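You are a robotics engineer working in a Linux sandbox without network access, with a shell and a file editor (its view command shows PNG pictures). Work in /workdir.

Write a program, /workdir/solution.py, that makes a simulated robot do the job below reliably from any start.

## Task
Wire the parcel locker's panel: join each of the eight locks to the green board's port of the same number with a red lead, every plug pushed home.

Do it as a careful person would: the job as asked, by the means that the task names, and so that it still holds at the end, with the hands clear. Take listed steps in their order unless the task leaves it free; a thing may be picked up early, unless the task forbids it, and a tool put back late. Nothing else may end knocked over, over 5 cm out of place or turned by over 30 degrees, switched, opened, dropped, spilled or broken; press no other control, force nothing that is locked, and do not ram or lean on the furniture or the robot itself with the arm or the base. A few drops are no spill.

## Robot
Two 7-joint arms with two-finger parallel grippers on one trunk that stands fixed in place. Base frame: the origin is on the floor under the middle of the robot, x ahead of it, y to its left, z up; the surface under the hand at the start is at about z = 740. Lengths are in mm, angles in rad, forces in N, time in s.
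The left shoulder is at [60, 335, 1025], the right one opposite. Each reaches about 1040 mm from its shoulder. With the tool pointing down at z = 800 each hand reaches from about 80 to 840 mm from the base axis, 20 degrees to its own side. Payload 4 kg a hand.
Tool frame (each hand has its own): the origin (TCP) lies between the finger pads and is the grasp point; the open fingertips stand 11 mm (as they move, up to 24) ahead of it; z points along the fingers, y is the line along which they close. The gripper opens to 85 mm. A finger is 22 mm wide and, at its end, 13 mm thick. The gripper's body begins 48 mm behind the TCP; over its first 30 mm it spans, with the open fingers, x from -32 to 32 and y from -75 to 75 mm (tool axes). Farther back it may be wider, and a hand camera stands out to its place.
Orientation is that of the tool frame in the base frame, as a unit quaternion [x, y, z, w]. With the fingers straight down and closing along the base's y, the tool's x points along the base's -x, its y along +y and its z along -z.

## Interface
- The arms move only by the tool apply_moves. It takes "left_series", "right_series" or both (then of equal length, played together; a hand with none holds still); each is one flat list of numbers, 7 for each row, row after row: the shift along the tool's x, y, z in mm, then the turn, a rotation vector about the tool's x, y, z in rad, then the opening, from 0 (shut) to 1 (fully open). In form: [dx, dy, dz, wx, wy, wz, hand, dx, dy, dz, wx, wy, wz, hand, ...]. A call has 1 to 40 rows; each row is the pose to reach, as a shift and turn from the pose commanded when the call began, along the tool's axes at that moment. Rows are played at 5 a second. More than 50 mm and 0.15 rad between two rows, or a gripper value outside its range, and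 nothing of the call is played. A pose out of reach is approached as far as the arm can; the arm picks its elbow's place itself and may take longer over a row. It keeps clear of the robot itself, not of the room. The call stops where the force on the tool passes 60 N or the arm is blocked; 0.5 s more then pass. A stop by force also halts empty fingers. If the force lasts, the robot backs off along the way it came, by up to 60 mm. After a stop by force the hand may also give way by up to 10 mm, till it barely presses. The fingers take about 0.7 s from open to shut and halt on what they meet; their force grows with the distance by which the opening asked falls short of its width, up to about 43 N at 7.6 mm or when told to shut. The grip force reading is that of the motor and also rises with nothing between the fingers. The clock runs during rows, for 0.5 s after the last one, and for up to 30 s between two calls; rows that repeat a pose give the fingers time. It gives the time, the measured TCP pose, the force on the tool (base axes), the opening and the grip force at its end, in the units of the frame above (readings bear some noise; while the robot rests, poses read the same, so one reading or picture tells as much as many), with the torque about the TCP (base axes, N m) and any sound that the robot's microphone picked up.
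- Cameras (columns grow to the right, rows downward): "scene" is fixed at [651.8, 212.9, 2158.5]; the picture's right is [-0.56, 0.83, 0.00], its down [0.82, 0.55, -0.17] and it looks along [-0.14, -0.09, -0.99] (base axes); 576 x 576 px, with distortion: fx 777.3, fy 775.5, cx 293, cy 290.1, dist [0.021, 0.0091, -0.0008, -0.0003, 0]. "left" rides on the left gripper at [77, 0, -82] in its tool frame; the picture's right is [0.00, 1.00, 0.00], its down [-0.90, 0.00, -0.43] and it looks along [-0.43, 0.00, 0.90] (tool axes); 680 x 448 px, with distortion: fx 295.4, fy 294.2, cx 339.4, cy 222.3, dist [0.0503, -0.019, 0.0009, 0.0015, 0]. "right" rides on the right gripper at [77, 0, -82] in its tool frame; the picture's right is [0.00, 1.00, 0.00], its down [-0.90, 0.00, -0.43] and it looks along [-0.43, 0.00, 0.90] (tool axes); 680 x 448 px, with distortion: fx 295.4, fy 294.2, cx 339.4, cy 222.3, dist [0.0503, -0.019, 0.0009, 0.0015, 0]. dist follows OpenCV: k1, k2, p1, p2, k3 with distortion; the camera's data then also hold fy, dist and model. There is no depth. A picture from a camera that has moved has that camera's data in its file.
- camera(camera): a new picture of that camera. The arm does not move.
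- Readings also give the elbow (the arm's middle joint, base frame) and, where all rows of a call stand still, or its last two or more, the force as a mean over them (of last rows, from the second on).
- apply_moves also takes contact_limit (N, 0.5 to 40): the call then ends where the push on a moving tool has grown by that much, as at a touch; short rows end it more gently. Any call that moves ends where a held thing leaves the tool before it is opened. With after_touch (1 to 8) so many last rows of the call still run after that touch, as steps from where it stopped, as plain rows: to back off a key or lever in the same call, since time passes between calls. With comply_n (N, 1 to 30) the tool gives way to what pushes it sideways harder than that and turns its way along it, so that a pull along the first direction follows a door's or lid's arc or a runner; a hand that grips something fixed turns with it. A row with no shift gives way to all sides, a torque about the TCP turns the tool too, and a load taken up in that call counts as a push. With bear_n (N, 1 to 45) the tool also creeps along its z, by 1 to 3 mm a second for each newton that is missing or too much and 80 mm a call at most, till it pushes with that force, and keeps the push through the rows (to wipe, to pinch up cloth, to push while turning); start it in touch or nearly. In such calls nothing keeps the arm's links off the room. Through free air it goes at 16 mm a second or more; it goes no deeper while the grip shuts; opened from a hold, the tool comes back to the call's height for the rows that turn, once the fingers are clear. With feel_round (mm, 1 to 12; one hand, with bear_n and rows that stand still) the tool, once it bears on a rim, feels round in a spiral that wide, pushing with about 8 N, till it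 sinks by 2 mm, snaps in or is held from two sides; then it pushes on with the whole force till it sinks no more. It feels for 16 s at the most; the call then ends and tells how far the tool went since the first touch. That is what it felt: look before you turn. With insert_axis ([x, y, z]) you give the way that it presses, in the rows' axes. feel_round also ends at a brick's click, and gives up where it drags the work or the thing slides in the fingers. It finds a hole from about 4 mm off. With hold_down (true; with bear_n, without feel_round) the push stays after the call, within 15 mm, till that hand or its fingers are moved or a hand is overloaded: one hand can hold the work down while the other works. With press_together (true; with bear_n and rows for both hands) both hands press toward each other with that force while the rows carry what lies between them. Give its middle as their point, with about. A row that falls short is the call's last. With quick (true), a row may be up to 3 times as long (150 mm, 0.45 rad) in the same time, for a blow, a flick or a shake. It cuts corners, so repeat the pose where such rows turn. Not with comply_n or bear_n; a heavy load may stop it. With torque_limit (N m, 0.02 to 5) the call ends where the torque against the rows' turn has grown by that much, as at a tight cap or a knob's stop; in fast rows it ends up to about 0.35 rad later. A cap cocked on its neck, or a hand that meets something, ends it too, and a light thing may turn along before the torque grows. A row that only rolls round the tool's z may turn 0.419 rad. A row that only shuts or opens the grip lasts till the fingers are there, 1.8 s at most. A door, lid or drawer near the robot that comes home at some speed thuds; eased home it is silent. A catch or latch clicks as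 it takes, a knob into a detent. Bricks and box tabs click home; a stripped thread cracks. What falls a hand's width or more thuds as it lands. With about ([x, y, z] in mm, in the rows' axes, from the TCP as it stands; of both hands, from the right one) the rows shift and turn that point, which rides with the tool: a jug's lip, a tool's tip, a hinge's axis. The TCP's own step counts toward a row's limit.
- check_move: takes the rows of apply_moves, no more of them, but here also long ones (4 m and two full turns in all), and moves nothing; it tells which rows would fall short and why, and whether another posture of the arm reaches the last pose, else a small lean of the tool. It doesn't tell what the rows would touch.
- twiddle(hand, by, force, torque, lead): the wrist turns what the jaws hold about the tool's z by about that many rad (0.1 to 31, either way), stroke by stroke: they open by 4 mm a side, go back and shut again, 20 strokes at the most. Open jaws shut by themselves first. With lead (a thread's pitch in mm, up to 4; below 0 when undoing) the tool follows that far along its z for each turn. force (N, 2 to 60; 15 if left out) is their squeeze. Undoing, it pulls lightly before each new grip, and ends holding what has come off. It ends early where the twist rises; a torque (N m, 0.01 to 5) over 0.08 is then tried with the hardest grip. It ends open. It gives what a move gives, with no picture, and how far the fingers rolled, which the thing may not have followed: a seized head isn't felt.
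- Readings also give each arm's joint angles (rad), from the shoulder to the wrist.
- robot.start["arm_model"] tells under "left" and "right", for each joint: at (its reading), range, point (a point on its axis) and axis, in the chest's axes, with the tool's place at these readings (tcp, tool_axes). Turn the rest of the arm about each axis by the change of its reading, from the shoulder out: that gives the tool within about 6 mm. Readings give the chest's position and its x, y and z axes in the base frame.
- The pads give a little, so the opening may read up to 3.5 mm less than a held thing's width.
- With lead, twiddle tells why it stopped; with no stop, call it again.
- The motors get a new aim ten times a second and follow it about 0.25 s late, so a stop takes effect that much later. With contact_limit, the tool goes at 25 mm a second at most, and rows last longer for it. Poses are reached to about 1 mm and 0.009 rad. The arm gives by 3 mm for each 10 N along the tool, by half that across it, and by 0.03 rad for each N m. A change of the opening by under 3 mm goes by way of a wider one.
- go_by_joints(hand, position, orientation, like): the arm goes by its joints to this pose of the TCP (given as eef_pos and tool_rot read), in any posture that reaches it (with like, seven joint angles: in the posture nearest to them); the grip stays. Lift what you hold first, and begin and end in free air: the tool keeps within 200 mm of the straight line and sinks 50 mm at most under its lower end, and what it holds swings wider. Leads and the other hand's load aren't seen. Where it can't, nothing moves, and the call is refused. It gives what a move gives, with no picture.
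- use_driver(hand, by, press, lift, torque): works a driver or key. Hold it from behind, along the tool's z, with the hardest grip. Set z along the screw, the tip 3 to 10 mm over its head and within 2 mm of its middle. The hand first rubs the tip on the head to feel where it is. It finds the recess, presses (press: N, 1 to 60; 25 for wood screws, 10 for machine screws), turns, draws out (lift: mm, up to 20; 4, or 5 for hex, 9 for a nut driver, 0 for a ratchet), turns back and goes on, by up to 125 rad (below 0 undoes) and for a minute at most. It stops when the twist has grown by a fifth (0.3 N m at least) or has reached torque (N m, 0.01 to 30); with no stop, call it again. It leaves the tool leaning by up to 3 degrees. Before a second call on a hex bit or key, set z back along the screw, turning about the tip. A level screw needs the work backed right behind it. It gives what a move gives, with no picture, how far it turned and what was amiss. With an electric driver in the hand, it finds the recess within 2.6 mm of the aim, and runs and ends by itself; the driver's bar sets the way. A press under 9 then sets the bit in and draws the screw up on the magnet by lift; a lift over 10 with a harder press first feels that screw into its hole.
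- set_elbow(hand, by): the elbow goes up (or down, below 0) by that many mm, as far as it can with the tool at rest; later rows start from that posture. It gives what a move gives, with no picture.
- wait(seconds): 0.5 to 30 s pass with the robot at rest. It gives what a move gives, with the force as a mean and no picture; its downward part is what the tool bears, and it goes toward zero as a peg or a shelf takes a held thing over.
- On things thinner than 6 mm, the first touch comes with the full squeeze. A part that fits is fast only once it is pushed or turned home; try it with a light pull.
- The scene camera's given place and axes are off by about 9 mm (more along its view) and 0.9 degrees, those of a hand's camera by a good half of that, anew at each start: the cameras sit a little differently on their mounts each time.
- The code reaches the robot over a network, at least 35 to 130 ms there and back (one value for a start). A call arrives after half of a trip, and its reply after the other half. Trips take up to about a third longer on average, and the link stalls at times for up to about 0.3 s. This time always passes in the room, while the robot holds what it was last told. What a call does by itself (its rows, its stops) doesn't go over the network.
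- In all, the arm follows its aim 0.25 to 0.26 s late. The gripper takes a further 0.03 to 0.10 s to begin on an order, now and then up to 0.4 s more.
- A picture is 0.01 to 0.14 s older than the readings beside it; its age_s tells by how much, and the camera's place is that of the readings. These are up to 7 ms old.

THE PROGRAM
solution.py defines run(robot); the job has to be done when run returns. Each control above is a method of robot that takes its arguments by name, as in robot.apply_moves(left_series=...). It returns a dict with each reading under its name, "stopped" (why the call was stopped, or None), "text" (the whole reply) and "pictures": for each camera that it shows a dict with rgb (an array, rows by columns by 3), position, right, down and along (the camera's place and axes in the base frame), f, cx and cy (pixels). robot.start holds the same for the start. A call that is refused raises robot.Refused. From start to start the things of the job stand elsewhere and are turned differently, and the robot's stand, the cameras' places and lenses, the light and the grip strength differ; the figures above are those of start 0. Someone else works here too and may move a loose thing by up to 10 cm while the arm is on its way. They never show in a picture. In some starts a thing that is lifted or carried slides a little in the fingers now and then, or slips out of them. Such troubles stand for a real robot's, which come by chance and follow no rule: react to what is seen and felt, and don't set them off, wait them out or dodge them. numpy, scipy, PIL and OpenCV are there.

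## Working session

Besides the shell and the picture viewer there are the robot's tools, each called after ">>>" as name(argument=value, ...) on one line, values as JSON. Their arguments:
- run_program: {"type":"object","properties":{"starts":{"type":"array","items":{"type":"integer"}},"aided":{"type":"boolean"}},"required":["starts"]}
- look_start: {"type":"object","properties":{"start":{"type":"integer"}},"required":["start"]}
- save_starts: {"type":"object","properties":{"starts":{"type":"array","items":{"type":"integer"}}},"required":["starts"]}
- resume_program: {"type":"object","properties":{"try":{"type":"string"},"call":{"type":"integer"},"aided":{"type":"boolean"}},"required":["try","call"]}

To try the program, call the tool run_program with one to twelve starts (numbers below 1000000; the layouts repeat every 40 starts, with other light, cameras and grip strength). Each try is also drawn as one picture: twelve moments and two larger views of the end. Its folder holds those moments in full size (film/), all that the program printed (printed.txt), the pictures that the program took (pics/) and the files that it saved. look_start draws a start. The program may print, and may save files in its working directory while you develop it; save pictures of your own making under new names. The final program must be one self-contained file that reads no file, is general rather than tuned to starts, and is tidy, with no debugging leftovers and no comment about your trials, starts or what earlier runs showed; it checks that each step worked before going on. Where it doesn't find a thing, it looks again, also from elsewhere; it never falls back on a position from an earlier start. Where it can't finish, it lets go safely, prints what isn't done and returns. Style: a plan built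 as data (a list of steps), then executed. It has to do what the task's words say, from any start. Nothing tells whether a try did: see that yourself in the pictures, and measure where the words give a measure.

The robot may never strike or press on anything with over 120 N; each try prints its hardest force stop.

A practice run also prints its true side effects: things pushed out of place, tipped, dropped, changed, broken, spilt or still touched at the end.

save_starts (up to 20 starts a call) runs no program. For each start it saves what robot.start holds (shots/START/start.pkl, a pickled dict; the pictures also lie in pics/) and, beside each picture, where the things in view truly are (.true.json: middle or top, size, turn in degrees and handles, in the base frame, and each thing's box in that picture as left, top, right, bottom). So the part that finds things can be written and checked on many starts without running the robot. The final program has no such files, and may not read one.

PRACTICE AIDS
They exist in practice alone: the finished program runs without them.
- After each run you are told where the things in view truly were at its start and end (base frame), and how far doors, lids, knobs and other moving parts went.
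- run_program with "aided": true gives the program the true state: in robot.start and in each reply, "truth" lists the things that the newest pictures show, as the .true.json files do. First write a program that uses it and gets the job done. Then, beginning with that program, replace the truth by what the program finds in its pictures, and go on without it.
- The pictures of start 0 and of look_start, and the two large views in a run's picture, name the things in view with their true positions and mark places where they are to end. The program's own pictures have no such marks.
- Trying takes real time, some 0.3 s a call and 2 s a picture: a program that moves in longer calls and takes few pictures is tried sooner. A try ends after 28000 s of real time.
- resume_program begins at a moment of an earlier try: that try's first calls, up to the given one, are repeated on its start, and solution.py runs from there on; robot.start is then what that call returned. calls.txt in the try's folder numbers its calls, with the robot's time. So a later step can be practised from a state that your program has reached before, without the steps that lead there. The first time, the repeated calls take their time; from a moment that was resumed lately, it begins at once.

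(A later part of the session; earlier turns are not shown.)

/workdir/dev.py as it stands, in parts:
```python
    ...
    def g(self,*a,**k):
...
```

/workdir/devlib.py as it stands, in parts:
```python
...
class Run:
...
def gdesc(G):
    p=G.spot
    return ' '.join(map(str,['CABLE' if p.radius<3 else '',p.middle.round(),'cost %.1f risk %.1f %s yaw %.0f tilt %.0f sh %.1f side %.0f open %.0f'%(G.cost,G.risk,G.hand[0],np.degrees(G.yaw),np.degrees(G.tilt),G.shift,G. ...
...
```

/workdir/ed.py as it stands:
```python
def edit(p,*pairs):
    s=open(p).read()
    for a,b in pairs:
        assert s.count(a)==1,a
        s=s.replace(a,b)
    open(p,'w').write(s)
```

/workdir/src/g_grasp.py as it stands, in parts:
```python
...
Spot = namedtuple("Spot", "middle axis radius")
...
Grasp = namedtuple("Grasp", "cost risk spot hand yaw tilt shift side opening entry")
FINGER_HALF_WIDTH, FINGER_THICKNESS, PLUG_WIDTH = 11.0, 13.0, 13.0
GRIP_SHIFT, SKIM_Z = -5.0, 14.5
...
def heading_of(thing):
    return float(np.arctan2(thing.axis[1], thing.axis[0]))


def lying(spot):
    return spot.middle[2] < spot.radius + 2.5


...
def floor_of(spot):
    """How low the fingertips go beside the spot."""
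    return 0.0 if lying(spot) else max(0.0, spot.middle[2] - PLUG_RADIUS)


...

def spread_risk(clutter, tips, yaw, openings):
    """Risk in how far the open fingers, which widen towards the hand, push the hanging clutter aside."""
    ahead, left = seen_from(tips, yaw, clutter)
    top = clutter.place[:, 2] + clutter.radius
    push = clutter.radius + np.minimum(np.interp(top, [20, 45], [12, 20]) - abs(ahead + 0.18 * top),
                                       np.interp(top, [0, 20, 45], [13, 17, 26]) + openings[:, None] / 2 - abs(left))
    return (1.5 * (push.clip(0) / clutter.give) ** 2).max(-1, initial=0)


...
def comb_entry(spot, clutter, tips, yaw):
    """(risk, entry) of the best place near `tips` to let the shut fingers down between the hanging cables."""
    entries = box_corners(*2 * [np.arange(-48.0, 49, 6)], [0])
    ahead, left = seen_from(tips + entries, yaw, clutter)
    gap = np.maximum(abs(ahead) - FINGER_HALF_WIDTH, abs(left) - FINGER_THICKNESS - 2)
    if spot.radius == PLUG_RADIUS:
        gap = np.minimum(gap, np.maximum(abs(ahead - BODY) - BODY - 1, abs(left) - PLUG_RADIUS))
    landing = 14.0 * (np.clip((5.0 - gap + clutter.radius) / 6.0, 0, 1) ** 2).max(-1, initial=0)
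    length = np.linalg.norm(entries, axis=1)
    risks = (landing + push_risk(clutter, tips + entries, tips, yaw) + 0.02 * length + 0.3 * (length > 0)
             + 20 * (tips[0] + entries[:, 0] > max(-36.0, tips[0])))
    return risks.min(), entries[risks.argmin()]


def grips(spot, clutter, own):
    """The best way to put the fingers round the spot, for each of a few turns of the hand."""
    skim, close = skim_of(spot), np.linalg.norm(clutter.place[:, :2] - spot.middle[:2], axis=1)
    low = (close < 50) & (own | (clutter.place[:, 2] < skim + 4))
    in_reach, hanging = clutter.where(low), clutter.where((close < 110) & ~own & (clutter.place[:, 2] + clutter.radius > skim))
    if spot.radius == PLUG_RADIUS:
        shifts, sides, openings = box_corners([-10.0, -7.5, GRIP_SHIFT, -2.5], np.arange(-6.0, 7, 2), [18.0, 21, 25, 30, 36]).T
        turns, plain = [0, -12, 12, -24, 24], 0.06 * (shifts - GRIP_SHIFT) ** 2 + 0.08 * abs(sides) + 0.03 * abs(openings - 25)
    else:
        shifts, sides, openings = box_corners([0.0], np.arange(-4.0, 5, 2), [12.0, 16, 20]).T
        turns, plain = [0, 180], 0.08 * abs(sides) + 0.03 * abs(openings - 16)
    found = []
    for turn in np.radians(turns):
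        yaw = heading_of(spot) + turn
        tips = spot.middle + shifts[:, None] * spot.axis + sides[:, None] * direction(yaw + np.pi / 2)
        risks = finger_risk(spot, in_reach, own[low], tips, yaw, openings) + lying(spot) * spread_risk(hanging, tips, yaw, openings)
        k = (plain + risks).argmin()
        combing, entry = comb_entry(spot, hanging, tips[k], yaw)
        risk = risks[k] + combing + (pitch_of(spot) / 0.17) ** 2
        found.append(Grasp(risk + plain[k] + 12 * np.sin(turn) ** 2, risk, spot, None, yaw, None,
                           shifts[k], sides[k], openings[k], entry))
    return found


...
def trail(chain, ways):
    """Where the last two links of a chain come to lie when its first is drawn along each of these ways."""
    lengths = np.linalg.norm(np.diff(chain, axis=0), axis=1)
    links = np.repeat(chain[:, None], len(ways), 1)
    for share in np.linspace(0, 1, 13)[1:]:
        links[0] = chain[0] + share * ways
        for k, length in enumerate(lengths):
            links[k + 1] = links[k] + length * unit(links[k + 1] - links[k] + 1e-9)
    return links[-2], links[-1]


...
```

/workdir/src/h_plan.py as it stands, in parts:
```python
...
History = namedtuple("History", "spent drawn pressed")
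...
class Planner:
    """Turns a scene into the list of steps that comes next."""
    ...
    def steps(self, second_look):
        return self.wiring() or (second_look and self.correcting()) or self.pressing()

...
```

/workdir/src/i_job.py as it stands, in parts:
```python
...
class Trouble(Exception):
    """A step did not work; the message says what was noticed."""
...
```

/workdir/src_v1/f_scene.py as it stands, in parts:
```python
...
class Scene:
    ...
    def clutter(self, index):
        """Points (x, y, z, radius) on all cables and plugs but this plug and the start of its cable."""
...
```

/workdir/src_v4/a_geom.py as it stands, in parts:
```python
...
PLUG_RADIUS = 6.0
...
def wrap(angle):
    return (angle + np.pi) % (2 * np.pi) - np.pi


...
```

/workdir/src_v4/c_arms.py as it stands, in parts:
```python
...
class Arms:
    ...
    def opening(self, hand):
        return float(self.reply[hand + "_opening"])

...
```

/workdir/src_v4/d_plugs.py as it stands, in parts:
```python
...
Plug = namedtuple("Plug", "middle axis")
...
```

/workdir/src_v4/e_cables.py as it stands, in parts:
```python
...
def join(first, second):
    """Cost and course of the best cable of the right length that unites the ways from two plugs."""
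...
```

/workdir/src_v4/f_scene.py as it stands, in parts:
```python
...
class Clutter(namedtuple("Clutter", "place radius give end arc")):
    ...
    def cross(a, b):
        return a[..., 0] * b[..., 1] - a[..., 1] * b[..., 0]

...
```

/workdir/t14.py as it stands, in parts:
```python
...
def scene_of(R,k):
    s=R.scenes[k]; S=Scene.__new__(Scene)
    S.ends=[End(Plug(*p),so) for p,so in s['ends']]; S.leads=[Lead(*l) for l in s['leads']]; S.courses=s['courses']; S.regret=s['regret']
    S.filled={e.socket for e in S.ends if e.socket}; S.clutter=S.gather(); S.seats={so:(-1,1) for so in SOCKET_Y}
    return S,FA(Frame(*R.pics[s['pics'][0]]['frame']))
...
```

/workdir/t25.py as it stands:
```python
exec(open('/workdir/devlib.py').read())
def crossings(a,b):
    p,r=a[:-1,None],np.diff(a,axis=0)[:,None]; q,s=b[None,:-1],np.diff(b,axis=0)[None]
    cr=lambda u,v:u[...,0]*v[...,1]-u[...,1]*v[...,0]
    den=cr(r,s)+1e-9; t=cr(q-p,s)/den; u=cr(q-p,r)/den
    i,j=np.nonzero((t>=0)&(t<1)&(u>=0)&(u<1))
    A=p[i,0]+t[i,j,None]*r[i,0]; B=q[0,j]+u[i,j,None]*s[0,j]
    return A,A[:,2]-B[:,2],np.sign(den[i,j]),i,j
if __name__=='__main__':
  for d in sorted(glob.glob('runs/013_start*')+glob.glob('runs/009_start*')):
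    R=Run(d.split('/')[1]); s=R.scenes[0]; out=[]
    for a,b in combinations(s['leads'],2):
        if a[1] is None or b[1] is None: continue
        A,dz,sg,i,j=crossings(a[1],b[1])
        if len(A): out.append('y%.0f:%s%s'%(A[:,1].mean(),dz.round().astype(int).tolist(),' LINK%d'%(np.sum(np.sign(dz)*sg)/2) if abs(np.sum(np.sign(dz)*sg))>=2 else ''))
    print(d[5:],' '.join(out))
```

```bash
cd /workdir && cat > p.py <<'EOF'
from ed import edit
edit('src/g_grasp.py',
('def spread_risk(clutter,','def spread_risk(spot, clutter,'),
('top = clutter.place[:, 2] + clutter.radius\n','top = clutter.place[:, 2] + clutter.radius - floor_of(spot)\n'),
('lying(spot) * spread_risk(hanging,','spread_risk(spot, hanging,'))
EOF
python3 p.py; cat > t33.py <<'EOF'
from devlib import *
from t14 import scene_of
for a in sys.argv[1:]:
    run,ks=a.split(':'); R=Run(run)
    for k in map(int,ks.split(',')):
        S,A=scene_of(R,k); P=Planner(A,S,History([],[],[])); st=P.steps(False)
        x=[x for x in R.L if x['kind']=='take' and x['scene']==k][0]; g=Grasp(*x['grasp']); g=g._replace(spot=Spot(*g.spot))
        print(run,k,'OLD',gdesc(g)); print('      NEW',gdesc(st[0][2]),st[5][1] if len(st)>5 else (st[3][1].round(),st[3][2].middle.round()))
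EOF
python3 t33.py 014_start24:16,17 013_start16:13 014_start58:15 013_start11:5 013_start14:9
```

```text
014_start24 16 OLD CABLE [-125.  153.   20.] cost 0.4 risk 0.0 l yaw 79 tilt 6 sh 0.0 side 0 open 16 [0. 0.]
      NEW CABLE [-125.  153.   20.] cost 0.4 risk 0.0 l yaw 79 tilt 6 sh 0.0 side 0 open 16 [0. 0.] (array([ 21., -62.,   0.]), array([-54., 167.,   6.]))
014_start24 17 OLD  [-20. 146.   7.] cost 2.8 risk 0.0 l yaw -7 tilt 15 sh -5.0 side 0 open 30 [0. 0.]
      NEW CABLE [-108.   84.   32.] cost 0.5 risk 0.0 l yaw 61 tilt 6 sh 0.0 side 2 open 20 [0. 0.] (array([-83.,  45.,   0.]), array([-59., 150.,   6.]))
013_start16 13 OLD  [ -28. -156.    7.] cost 0.7 risk 0.0 r yaw -4 tilt 10 sh -5.0 side 0 open 25 [0. 0.]
      NEW  [ -28. -156.    7.] cost 3.7 risk 2.8 r yaw -16 tilt 15 sh -5.0 side -2 open 21 [0. 0.] ('port', 7)
014_start58 15 OLD  [-30. 200.   7.] cost 0.6 risk 0.4 l yaw -3 tilt 10 sh -5.0 side 0 open 25 [0. 6.]
      NEW  [-30. 200.   7.] cost 4.8 risk 3.3 l yaw -3 tilt 6 sh -10.0 side 0 open 25 [-6.  0.] ('port', 3)
013_start11 5 OLD  [-35. 118.   7.] cost 0.1 risk 0.0 l yaw 9 tilt 10 sh -5.0 side 0 open 25 [0. 0.]
      NEW  [-35. 118.   7.] cost 2.0 risk 0.9 l yaw -3 tilt 6 sh -7.5 side 2 open 25 [0. 0.] ('lock', 4)
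013_start14 9 OLD  [-22.  95.   7.] cost 8.5 risk 5.0 l yaw 15 tilt 15 sh -2.5 side 0 open 36 [0. 0.]
      NEW  [-22.  95.   7.] cost 10.5 risk 7.1 l yaw 15 tilt 15 sh -2.5 side 2 open 25 [0. 0.] ('port', 5)
```

```bash
cd /workdir && cat t26.py; python3 t26.py '014_start*'
```

```text
exec(open('/workdir/devlib.py').read())
import re
from t25 import crossings
for d in sorted(glob.glob('runs/'+sys.argv[1])):
    R=Run(d.split('/')[1]); txt=open(d+'/dev.txt').read()
    draws=re.findall(r'DRAW \[(.*?)\] \[(.*?)\]\n(.*)',txt); n=0
    for x in R.L:
        if x['kind']=='take' and x['grasp'][2][2]<3:
            if n>=len(draws): break
            k=x['scene']; s=R.scenes[k]; i=x['index']; p=Plug(*s['ends'][i][0]); way=np.array(draws[n][0].split(),float); pred=np.array(draws[n][1].split(),float); stop='STOP' if 'stopped' in draws[n][2] else ''; n+=1
            G=Grasp(*x['grasp']); c=s['courses'][i]; kk=int(np.argmin(np.linalg.norm(c-G.spot[0],axis=1)))
            t=R.scenes[k+1]; olds=[q[0] for j,(q,so) in enumerate(s['ends']) if j!=i]
            cand=[Plug(*q) for q,so in t['ends'] if not so and min(np.linalg.norm(q[0]-o) for o in olds)>6]
            q=min(cand,key=lambda q:np.linalg.norm(q.middle-pred)) if cand else None
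            lk=[]
            for l in s['leads']:
                if i not in l[0] and l[1] is not None:
                    A,dz,sg,ii,jj=crossings(c,l[1])
                    if len(A): lk+= [(int(a),int(round(b))) for a,b in zip(ii,dz) if a<kk+8]
            anch=[s['ends'][sum(l[0])-i][1] for l in s['leads'] if i in l[0]]
            print(d[9:],'S%d'%k,'A' if anch and anch[0] else '-',p.middle[:2].round(),'k',kk,'len %.0f'%np.linalg.norm(way),'ent',G.entry[:2],'pred %.0f'%np.linalg.norm((pred-p.middle)[:2]),'got %.0f miss %.0f'%(np.linalg.norm((q.middle-p.middle)[:2]),np.linalg.norm((q.middle-pred)[:2])) if q else 'lost',stop,sorted(lk))
start24 S16 A [-17. 145.] k 15 len 65 ent [0. 0.] pred 43 got 4 miss 40  [(2, -29), (10, -3), (12, 1), (18, -6), (21, 4)]
start24 S20 A [-18. 151.] k 5 len 65 ent [-42.  42.] pred 117 got 0 miss 117  [(3, -31), (9, -3), (11, 7)]
start24 S21 A [-18. 151.] k 3 len 105 ent [-48.  30.] pred 151 got 4 miss 153  [(1, -31), (8, -4), (10, 2)]
start24 S22 A [-17. 147.] k 5 len 95 ent [-30.  30.] pred 124 got 133 miss 42 STOP [(2, -25), (8, -7), (10, 0)]
start25 S14 - [-146.   32.] k 7 len 95 ent [0. 0.] pred 90 got 94 miss 64  []
start25 S16 A [-150.   48.] k 3 len 65 ent [0. 0.] pred 57 got 77 miss 28  []
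start26 S8 A [-124.  239.] k 11 len 125 ent [0. 0.] pred 56 got 43 miss 88  [(5, 3), (8, -6)]
start26 S9 A [-144. -233.] k 3 len 65 ent [0. 0.] pred 61 got 66 miss 26  []
start26 S12 - [-135.  115.] k 5 len 65 ent [0. 0.] pred 61 got 24 miss 37  [(0, 5)]
start26 S13 - [-124.  137.] k 3 len 65 ent [0. 0.] pred 61 got 65 miss 34  []
start26 S20 A [-94. 239.] k 9 len 105 ent [0. 0.] pred 91 got 91 miss 18  [(0, 0), (4, -6), (4, -1)]
start27 S11 A [-132.  -79.] k 3 len 125 ent [-6.  0.] pred 114 got 140 miss 59  [(9, 6), (10, 3)]
start27 S13 A [-152.  106.] k 3 len 65 ent [0. 0.] pred 50 got 63 miss 36  [(8, 6)]
start28 S8 A [-50. 106.] k 3 len 65 ent [0. 0.] pred 56 got 43 miss 23  []
start28 S20 A [-41.  47.] k 5 len 95 ent [0. 0.] pred 94 got 23 miss 76 STOP []
start28 S21 A [-59.  33.] k 13 len 125 ent [0. 0.] pred 105 got 108 miss 4  [(2, 1), (7, 0)]
start29 S13 A [-137.  260.] k 9 len 125 ent [0. 0.] pred 78 got 56 miss 22  [(0, 2), (4, -4)]
start29 S15 - [-110. -310.] k 11 len 125 ent [ 0. -6.] pred 109 got 79 miss 60  [(3, 5), (14, 4), (15, 2)]
start29 S16 - [-183. -278.] k 5 len 95 ent [0. 0.] pred 92 got 89 miss 96  []
start29 S18 A [-107. -287.] k 13 len 125 ent [0. 0.] pred 67 got 40 miss 32  [(3, 3), (10, -4)]
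start29 S19 A [-135. -258.] k 3 len 65 ent [0. 0.] pred 64 got 53 miss 19  []
start41 S9 A [-163. -211.] k 5 len 95 ent [0. 0.] pred 79 got 106 miss 64  []
start41 S11 A [-177.  160.] k 5 len 95 ent [0. 0.] pred 78 got 101 miss 59  [(0, -5)]
start45 S13 A [-116. -112.] k 11 len 125 ent [0. 0.] pred 64 got 28 miss 52  [(0, 0), (4, -2)]
start45 S15 - [-99. -34.] k 3 len 65 ent [0. 0.] pred 61 got 65 miss 32  []
start48 S3 A [-175.  207.] k 3 len 65 ent [0. 0.] pred 62 got 68 miss 37  []
start49 S14 A [-142. -190.] k 3 len 65 ent [0. 0.] pred 61 got 79 miss 41  []
start54 S14 A [ -50. -109.] k 5 len 65 ent [0. 0.] pred 62 got 79 miss 40  [(1, -22), (9, -2), (10, 3)]
start58 S11 A [-81. -12.] k 11 len 125 ent [0. 0.] pred 98 got 75 miss 28  [(1, 2), (6, -1)]
```

```bash
cd /workdir && python3 - <<'EOF'
import re,glob
for d in sorted(glob.glob('runs/014_start*')):
    for blk in open(d+'/dev.txt',errors='ignore').read().split('\nSCENE ')[1:]:
        m=re.search(r'TAKE c\d+ \d+ CABLE \[(.*?)\]',blk)
        if not m: continue
        c=re.findall(r'\n  c\d+ t=\S+ \w \[(.*?)\] e \[(.*?)\].*? F \[(.*?)\] o (\S+) (\S+) ?(.*)',blk)
        print(d[-2:],blk.split()[0],'z',m.group(1).split()[2],'|',' '.join('z%.0f o%s/%s%s'%(float(x[0].split()[2]),x[3],x[4],'*' if x[5] else '') for x in c[2:6]))
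EOF
```

```text
24 16 z 20.4 | z38 o16.0/0.0 z38 o2.7/27.2 z51 o2.7/27.1 z50 o21.4/0.0
24 20 z 8.4 | z29 o17.2/0.0 z30 o0.0/19.7 z34 o0.0/19.8 z40 o0.0/20.1
24 21 z 6.5 | z27 o21.2/0.1 z28 o0.2/21.9 z32 o0.2/21.9 z40 o0.2/21.7
24 22 z 8.7 | z30 o12.2/0.0 z30 o3.1/26.5 z36 o3.1/26.8 z41 o3.1/26.4*
25 14 z 2.9 | z26 o16.1/0.0* z26 o2.3/41.6 z40 o2.3/41.6 z40 o22.1/0.0
25 16 z 5. | z25 o20.3/0.6 z25 o2.8/42.0 z39 o2.8/41.9 z39 o21.7/0.1
26 8 z 2.1 | z26 o15.4/0.0* z26 o3.3/39.9 z41 o3.3/39.2 z41 o22.1/0.1
26 9 z 5.6 | z26 o15.6/0.1* z26 o2.3/40.3 z40 o2.3/40.0 z40 o22.5/0.0
26 12 z 6.9 | z26 o11.4/0.1 z26 o2.9/40.1 z40 o2.9/39.8 z40 o21.8/0.0
26 13 z 9.7 | z28 o15.8/0.1 z28 o3.2/40.1 z41 o3.1/40.1 z41 o22.1/0.1
26 20 z 1.5 | z26 o15.7/0.7* z27 o2.4/39.7 z40 o2.4/40.0 z40 o22.7/0.0
27 11 z 10. | z29 o12.7/0.1 z29 o2.6/34.3 z35 o2.6/33.7 z39 o2.6/33.6
27 13 z 6.9 | z26 o16.1/0.1 z26 o2.6/33.7 z39 o2.6/33.6 z39 o21.7/0.0
28 8 z 4.6 | z27 o16.1/0.2 z27 o3.2/32.9 z40 o3.2/32.7 z40 o21.8/0.2
28 20 z 6. | z27 o15.7/0.0* z27 o4.1/32.3 z41 o4.1/32.5* z39 o22.0/0.0
28 21 z 4.3 | z27 o15.6/0.0* z27 o3.1/32.6 z41 o2.4/33.0 z41 o21.5/0.1
29 13 z 1.6 | z25 o15.9/0.0* z26 o2.3/39.7 z38 o2.3/38.7 z38 o22.3/0.0
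29 15 z 13.4 | z35 o15.7/0.0 z35 o2.7/39.3 z41 o2.1/39.0 z46 o3.0/38.6
29 16 z 14.7 | z37 o15.6/0.1 z37 o2.3/38.9 z47 o2.3/39.7 z47 o21.6/0.0
29 18 z 3.6 | z25 o15.8/0.0* z25 o2.9/38.6 z40 o2.9/38.7 z40 o21.7/0.1
29 19 z 5.6 | z25 o16.1/0.2 z26 o2.2/38.3 z40 o2.2/38.3 z40 o22.4/0.1
41 9 z 3.1 | z26 o15.9/0.3* z26 o3.2/33.8 z40 o3.2/34.0 z40 o22.3/0.0
41 11 z 3.9 | z26 o15.7/0.5* z26 o3.2/33.7 z41 o3.2/33.7 z40 o22.3/0.0
45 13 z 1.5 | z26 o15.6/0.1* z26 o2.7/41.8 z41 o2.7/41.9 z41 o22.5/0.1
45 15 z 5.5 | z26 o16.0/0.6 z26 o2.8/41.9 z39 o2.8/42.0 z39 o21.7/0.0
48 3 z 5.7 | z26 o15.7/0.1* z26 o2.6/40.4 z39 o2.6/40.5 z39 o22.1/0.0
49 14 z 6.2 | z27 o15.4/0.1* z27 o3.3/28.7 z40 o3.3/29.1 z40 o22.0/0.1
54 14 z 5.8 | z26 o12.0/0.1 z26 o3.1/22.5 z40 o3.1/22.7 z40 o21.9/0.1
58 11 z 4.1 | z25 o16.2/0.3* z26 o2.8/30.7 z40 o2.8/30.8 z40 o21.5/0.1
```

```bash
cd /workdir && cat > t34.py <<'EOF'
from devlib import *
import re
D=[]
for pat in sys.argv[1:]:
  for d in sorted(glob.glob('runs/'+pat)):
    R=Run(d.split('/')[1]); blks=open(d+'/dev.txt',errors='ignore').read().split('\nSCENE ')[1:]
    for x in R.L:
        if x['kind']=='take' and x['grasp'][2][2]<3:
            k=x['scene']; b=blks[k]; m=re.search(r'DRAW \[(.*?)\] \[(.*?)\]\n(.*)',b)
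            if not m or 'stopped' in m.group(3) or float(re.search(r' o (\S+)',m.group(3)).group(1))<1.2 or k+1>=len(R.scenes): continue
            s=R.scenes[k]; i=x['index']; p=Plug(*s['ends'][i][0]); way=np.array(m.group(1).split(),float); pred=np.array(m.group(2).split(),float)
            G=Grasp(*x['grasp']); c=s['courses'][i]; kk=int(np.argmin(np.linalg.norm(c-G.spot[0],axis=1)))
            t=R.scenes[k+1]; olds=[q[0] for j,(q,so) in enumerate(s['ends']) if j!=i]
            cand=[Plug(*q) for q,so in t['ends'] if not so and min(np.linalg.norm(q[0]-o) for o in olds)>6]
            if not cand: continue
            q=min(cand,key=lambda q:np.linalg.norm(q.middle-(pred+p.middle+way)/2))
            D.append(dict(name=d[5:]+':%d'%k,p=tuple(p),q=tuple(q),c=c,k=kk,way=way+G.entry,pred=pred,spot=G.spot))
    del R
pickle.dump(D,open('draws.pkl','wb'))
for r in sorted(D,key=lambda r:r['k']):
    p,q=Plug(*r['p']),Plug(*r['q']); a=p.axis*[1,1,0]; l=np.cross(Z,a); F=np.array([a,l])
    print(r['name'].ljust(16),'k',r['k'],'way',(F@r['way']).round(),'got',(F@(q.middle-p.middle)).round(),'turn %.0f'%np.degrees(wrap(heading_of(q)-heading_of(p))),'trail miss %.0f rigid miss %.0f'%(np.linalg.norm((q.middle-r['pred'])[:2]),np.linalg.norm((q.middle-p.middle-r['way'])[:2])))
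EOF
python3 t34.py '013_start*' '014_start*'
```

```text
013_start13:7    k 3 way [-49.  34.] got [-37.  45.] turn 9 trail miss 34 rigid miss 16
013_start18:10   k 3 way [-90.  -0.] got [-68.  30.] turn 25 trail miss 37 rigid miss 37
013_start23:18   k 3 way [-32. -13.] got [ -4. -63.] turn -42 trail miss 68 rigid miss 57
014_start25:16   k 3 way [-35. -55.] got [-73. -27.] turn 94 trail miss 28 rigid miss 47
014_start26:9    k 3 way [-56. -32.] got [-53. -40.] turn -14 trail miss 26 rigid miss 8
014_start26:13   k 3 way [-59.  27.] got [-49.  43.] turn 15 trail miss 34 rigid miss 19
014_start27:11   k 3 way [-65. 114.] got [-56. 128.] turn 29 trail miss 59 rigid miss 16
014_start27:13   k 3 way [-25. -60.] got [-26. -58.] turn 1 trail miss 36 rigid miss 3
014_start28:8    k 3 way [-37.  53.] got [-28.  33.] turn -16 trail miss 23 rigid miss 23
014_start29:19   k 3 way [-65.   0.] got [-51.  14.] turn 20 trail miss 19 rigid miss 20
014_start45:15   k 3 way [-56. -32.] got [-48. -44.] turn -14 trail miss 32 rigid miss 14
014_start48:3    k 3 way [-55. -35.] got [-66.  15.] turn 81 trail miss 37 rigid miss 51
014_start49:14   k 3 way [-53.  37.] got [-54.  58.] turn 32 trail miss 41 rigid miss 21
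013_start11:16   k 5 way [-74. -52.] got [-38. -66.] turn -26 trail miss 63 rigid miss 39
013_start12:16   k 5 way [-80. -41.] got [-82. -44.] turn -13 trail miss 27 rigid miss 3
013_start13:14   k 5 way [-90.  -0.] got [-65.  53.] turn 41 trail miss 58 rigid miss 58
013_start16:14   k 5 way [ -4. -90.] got [ -3. -90.] turn -11 trail miss 72 rigid miss 1
014_start26:12   k 5 way [-53.  37.] got [-23.   7.] turn -6 trail miss 37 rigid miss 43
014_start29:16   k 5 way [-84. -44.] got [-21. -86.] turn -39 trail miss 96 rigid miss 76
014_start41:9    k 5 way [-48.  82.] got [-49.  94.] turn 24 trail miss 64 rigid miss 12
014_start41:11   k 5 way [-47.  82.] got [-46.  90.] turn 26 trail miss 59 rigid miss 7
014_start54:14   k 5 way [-60. -25.] got [-67. -43.] turn -29 trail miss 40 rigid miss 19
014_start25:14   k 7 way [-78. -55.] got [-57. -75.] turn -22 trail miss 64 rigid miss 29
013_start13:12   k 9 way [-116.   31.] got [-108.    2.] turn -40 trail miss 18 rigid miss 30
013_start14:12   k 9 way [-91.  77.] got [-81.  93.] turn 29 trail miss 74 rigid miss 19
013_start16:16   k 9 way [-88. -81.] got [-92. -62.] turn 20 trail miss 33 rigid miss 19
013_start17:15   k 9 way [-92.  77.] got [-97.  87.] turn 29 trail miss 64 rigid miss 11
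013_start23:12   k 9 way [-98.  69.] got [-120.   85.] turn 43 trail miss 61 rigid miss 27
014_start26:20   k 9 way [-44.  95.] got [-85.  32.] turn -78 trail miss 18 rigid miss 75
014_start29:13   k 9 way [ 48. 115.] got [-23.  51.] turn -98 trail miss 22 rigid miss 96
013_start11:14   k 11 way [ -10. -119.] got [-68. -54.] turn 67 trail miss 8 rigid miss 88
013_start18:21   k 11 way [16. 31.] got [-317.   25.] turn -76 trail miss 301 rigid miss 339
013_start20:14   k 11 way [ -55. -106.] got [-91. -47.] turn 62 trail miss 3 rigid miss 69
013_start20:16   k 11 way [85. 85.] got [-13.  27.] turn -81 trail miss 34 rigid miss 114
014_start26:8    k 11 way [96. 80.] got [40. 17.] turn -32 trail miss 88 rigid miss 85
014_start29:15   k 11 way [-79. -94.] got [-59. -53.] turn 2 trail miss 60 rigid miss 46
014_start45:13   k 11 way [96. 80.] got [11. 26.] turn -71 trail miss 52 rigid miss 101
014_start58:11   k 11 way [ -5. 125.] got [-65.  37.] turn -76 trail miss 28 rigid miss 106
013_start13:16   k 13 way [-117.   26.] got [-104.   17.] turn -19 trail miss 15 rigid miss 16
013_start19:17   k 13 way [-81. -88.] got [-88. -61.] turn -30 trail miss 76 rigid miss 28
013_start23:17   k 13 way [-120.    5.] got [-105.   -4.] turn 14 trail miss 15 rigid miss 17
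014_start28:21   k 13 way [ -27. -122.] got [-91. -57.] turn 62 trail miss 4 rigid miss 91
014_start29:18   k 13 way [ 84. -92.] got [-39.  -9.] turn 89 trail miss 32 rigid miss 149
014_start24:16   k 15 way [ 58. -30.] got [-3. -2.] turn 13 trail miss 40 rigid miss 67
013_start14:20   k 19 way [-12.  33.] got [-20. -15.] turn -19 trail miss 15 rigid miss 49
013_start14:21   k 19 way [-33.   9.] got [-23.   8.] turn 2 trail miss 13 rigid miss 11
013_start14:22   k 19 way [-32.  13.] got [-31. -19.] turn -11 trail miss 17 rigid miss 33
```

```bash
cd /workdir && cat > p.py <<'EOF'
from ed import edit
edit('src/g_grasp.py',
('''    """Where the last two links of a chain come to lie when its first is drawn along each of these ways."""
    lengths = np.linalg.norm(np.diff(chain, axis=0), axis=1)
''','''    """Where a chain's last two links come to lie when its first is drawn along each of these ways; a short one is stiff."""
    lengths = np.linalg.norm(np.diff(chain, axis=0), axis=1)
'''),
('''    return links[-2], links[-1]
''','''    stiff = np.interp(lengths[:-1].sum(), [35, 60], [1, 0])
    return stiff * (chain[-2:, None] + ways) + (1 - stiff) * links[-2:]
'''),
('FINGER_HALF_WIDTH, FINGER_THICKNESS, PLUG_WIDTH = 11.0, 13.0, 13.0','FINGER_HALF_WIDTH, FINGER_THICKNESS = 11.0, 13.0\n# What the opening reads on a plug and on a cable.\nPLUG_WIDTH, CABLE_WIDTH = 13.0, 3.0'))
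edit('src/i_job.py',
('''        if spot.radius == PLUG_RADIUS:
            if abs(arms.opening(hand) - PLUG_WIDTH) > 1.5:
                raise Trouble("the fingers did not get the plug alone")
''','''        if abs(arms.opening(hand) - (PLUG_WIDTH if spot.radius == PLUG_RADIUS else CABLE_WIDTH)) > 1.6:
            raise Trouble("the fingers did not get just what they went for")
        if spot.radius == PLUG_RADIUS:
'''))
EOF
python3 p.py; grep -n "STRIDE\b.*=" src/e_cables.py | head -3; python3 t33.py 014_start24:16,17,20 014_start25:14 014_start26:8,12 014_start29:15,16 2>&1 | cut -c1-190
```

```text
7:STRIDE = CABLE_LENGTH / 2 / HALF_WAY
014_start24 16 OLD CABLE [-125.  153.   20.] cost 0.4 risk 0.0 l yaw 79 tilt 6 sh 0.0 side 0 open 16 [0. 0.]
      NEW CABLE [-125.  153.   20.] cost 0.4 risk 0.0 l yaw 79 tilt 6 sh 0.0 side 0 open 16 [0. 0.] (array([ 21., -62.,   0.]), array([-54., 167.,   6.]))
014_start24 17 OLD  [-20. 146.   7.] cost 2.8 risk 0.0 l yaw -7 tilt 15 sh -5.0 side 0 open 30 [0. 0.]
      NEW CABLE [-108.   84.   32.] cost 0.5 risk 0.0 l yaw 61 tilt 6 sh 0.0 side 2 open 20 [0. 0.] (array([-83.,  45.,   0.]), array([-59., 150.,   6.]))
014_start24 20 OLD CABLE [-73. 178.   8.] cost 5.5 risk 5.5 l yaw -3 tilt 6 sh 0.0 side 0 open 16 [-42.  42.]
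      NEW CABLE [-73. 178.   8.] cost 6.1 risk 6.1 l yaw -3 tilt 6 sh 0.0 side 0 open 16 [-42.  42.] (array([-16.,  31.,   0.]), array([-78., 221.,   6.]))
014_start25 14 OLD CABLE [-221.   52.    3.] cost 0.0 risk 0.0 l yaw -12 tilt 6 sh 0.0 side 0 open 16 [0. 0.]
      NEW CABLE [-221.   52.    3.] cost 0.0 risk 0.0 l yaw -12 tilt 6 sh 0.0 side 0 open 16 [0. 0.] (array([-90., -29.,   0.]), array([-236.,   33.,    6.]))
014_start26 8 OLD CABLE [-215.  292.    2.] cost 0.2 risk 0.0 l yaw -64 tilt 6 sh 0.0 side 0 open 16 [0. 0.]
      NEW CABLE [-215.  292.    2.] cost 0.2 risk 0.0 l yaw -64 tilt 6 sh 0.0 side 0 open 16 [0. 0.] (array([112.,  55.,   0.]), array([-163.,  279.,    6.]))
014_start26 12 OLD CABLE [-124.  177.    7.] cost 0.5 risk 0.0 l yaw 75 tilt 6 sh 0.0 side 0 open 12 [0. 0.]
      NEW CABLE [-124.  177.    7.] cost 0.5 risk 0.0 l yaw 75 tilt 6 sh 0.0 side 0 open 12 [0. 0.] (array([-89.,  88.,   0.]), array([-215.,  205.,    6.]))
014_start29 15 OLD CABLE [-152. -207.   13.] cost 1.0 risk 0.6 r yaw -78 tilt 6 sh 0.0 side 0 open 16 [ 0. -6.]
      NEW CABLE [-143. -238.   11.] cost 9.6 risk 9.0 r yaw -68 tilt 6 sh 0.0 side 2 open 12 [0. 0.] (array([-116.,  -47.,    0.]), array([-192., -286.,    6.]))
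014_start29 16 OLD CABLE [-211. -222.   15.] cost 0.3 risk 0.0 r yaw -65 tilt 6 sh 0.0 side 0 open 16 [0. 0.]
      NEW CABLE [-211. -222.   15.] cost 0.3 risk 0.0 r yaw -65 tilt 6 sh 0.0 side 0 open 16 [0. 0.] (array([-77.,  55.,   0.]), array([-257., -220.,    6.]))
```

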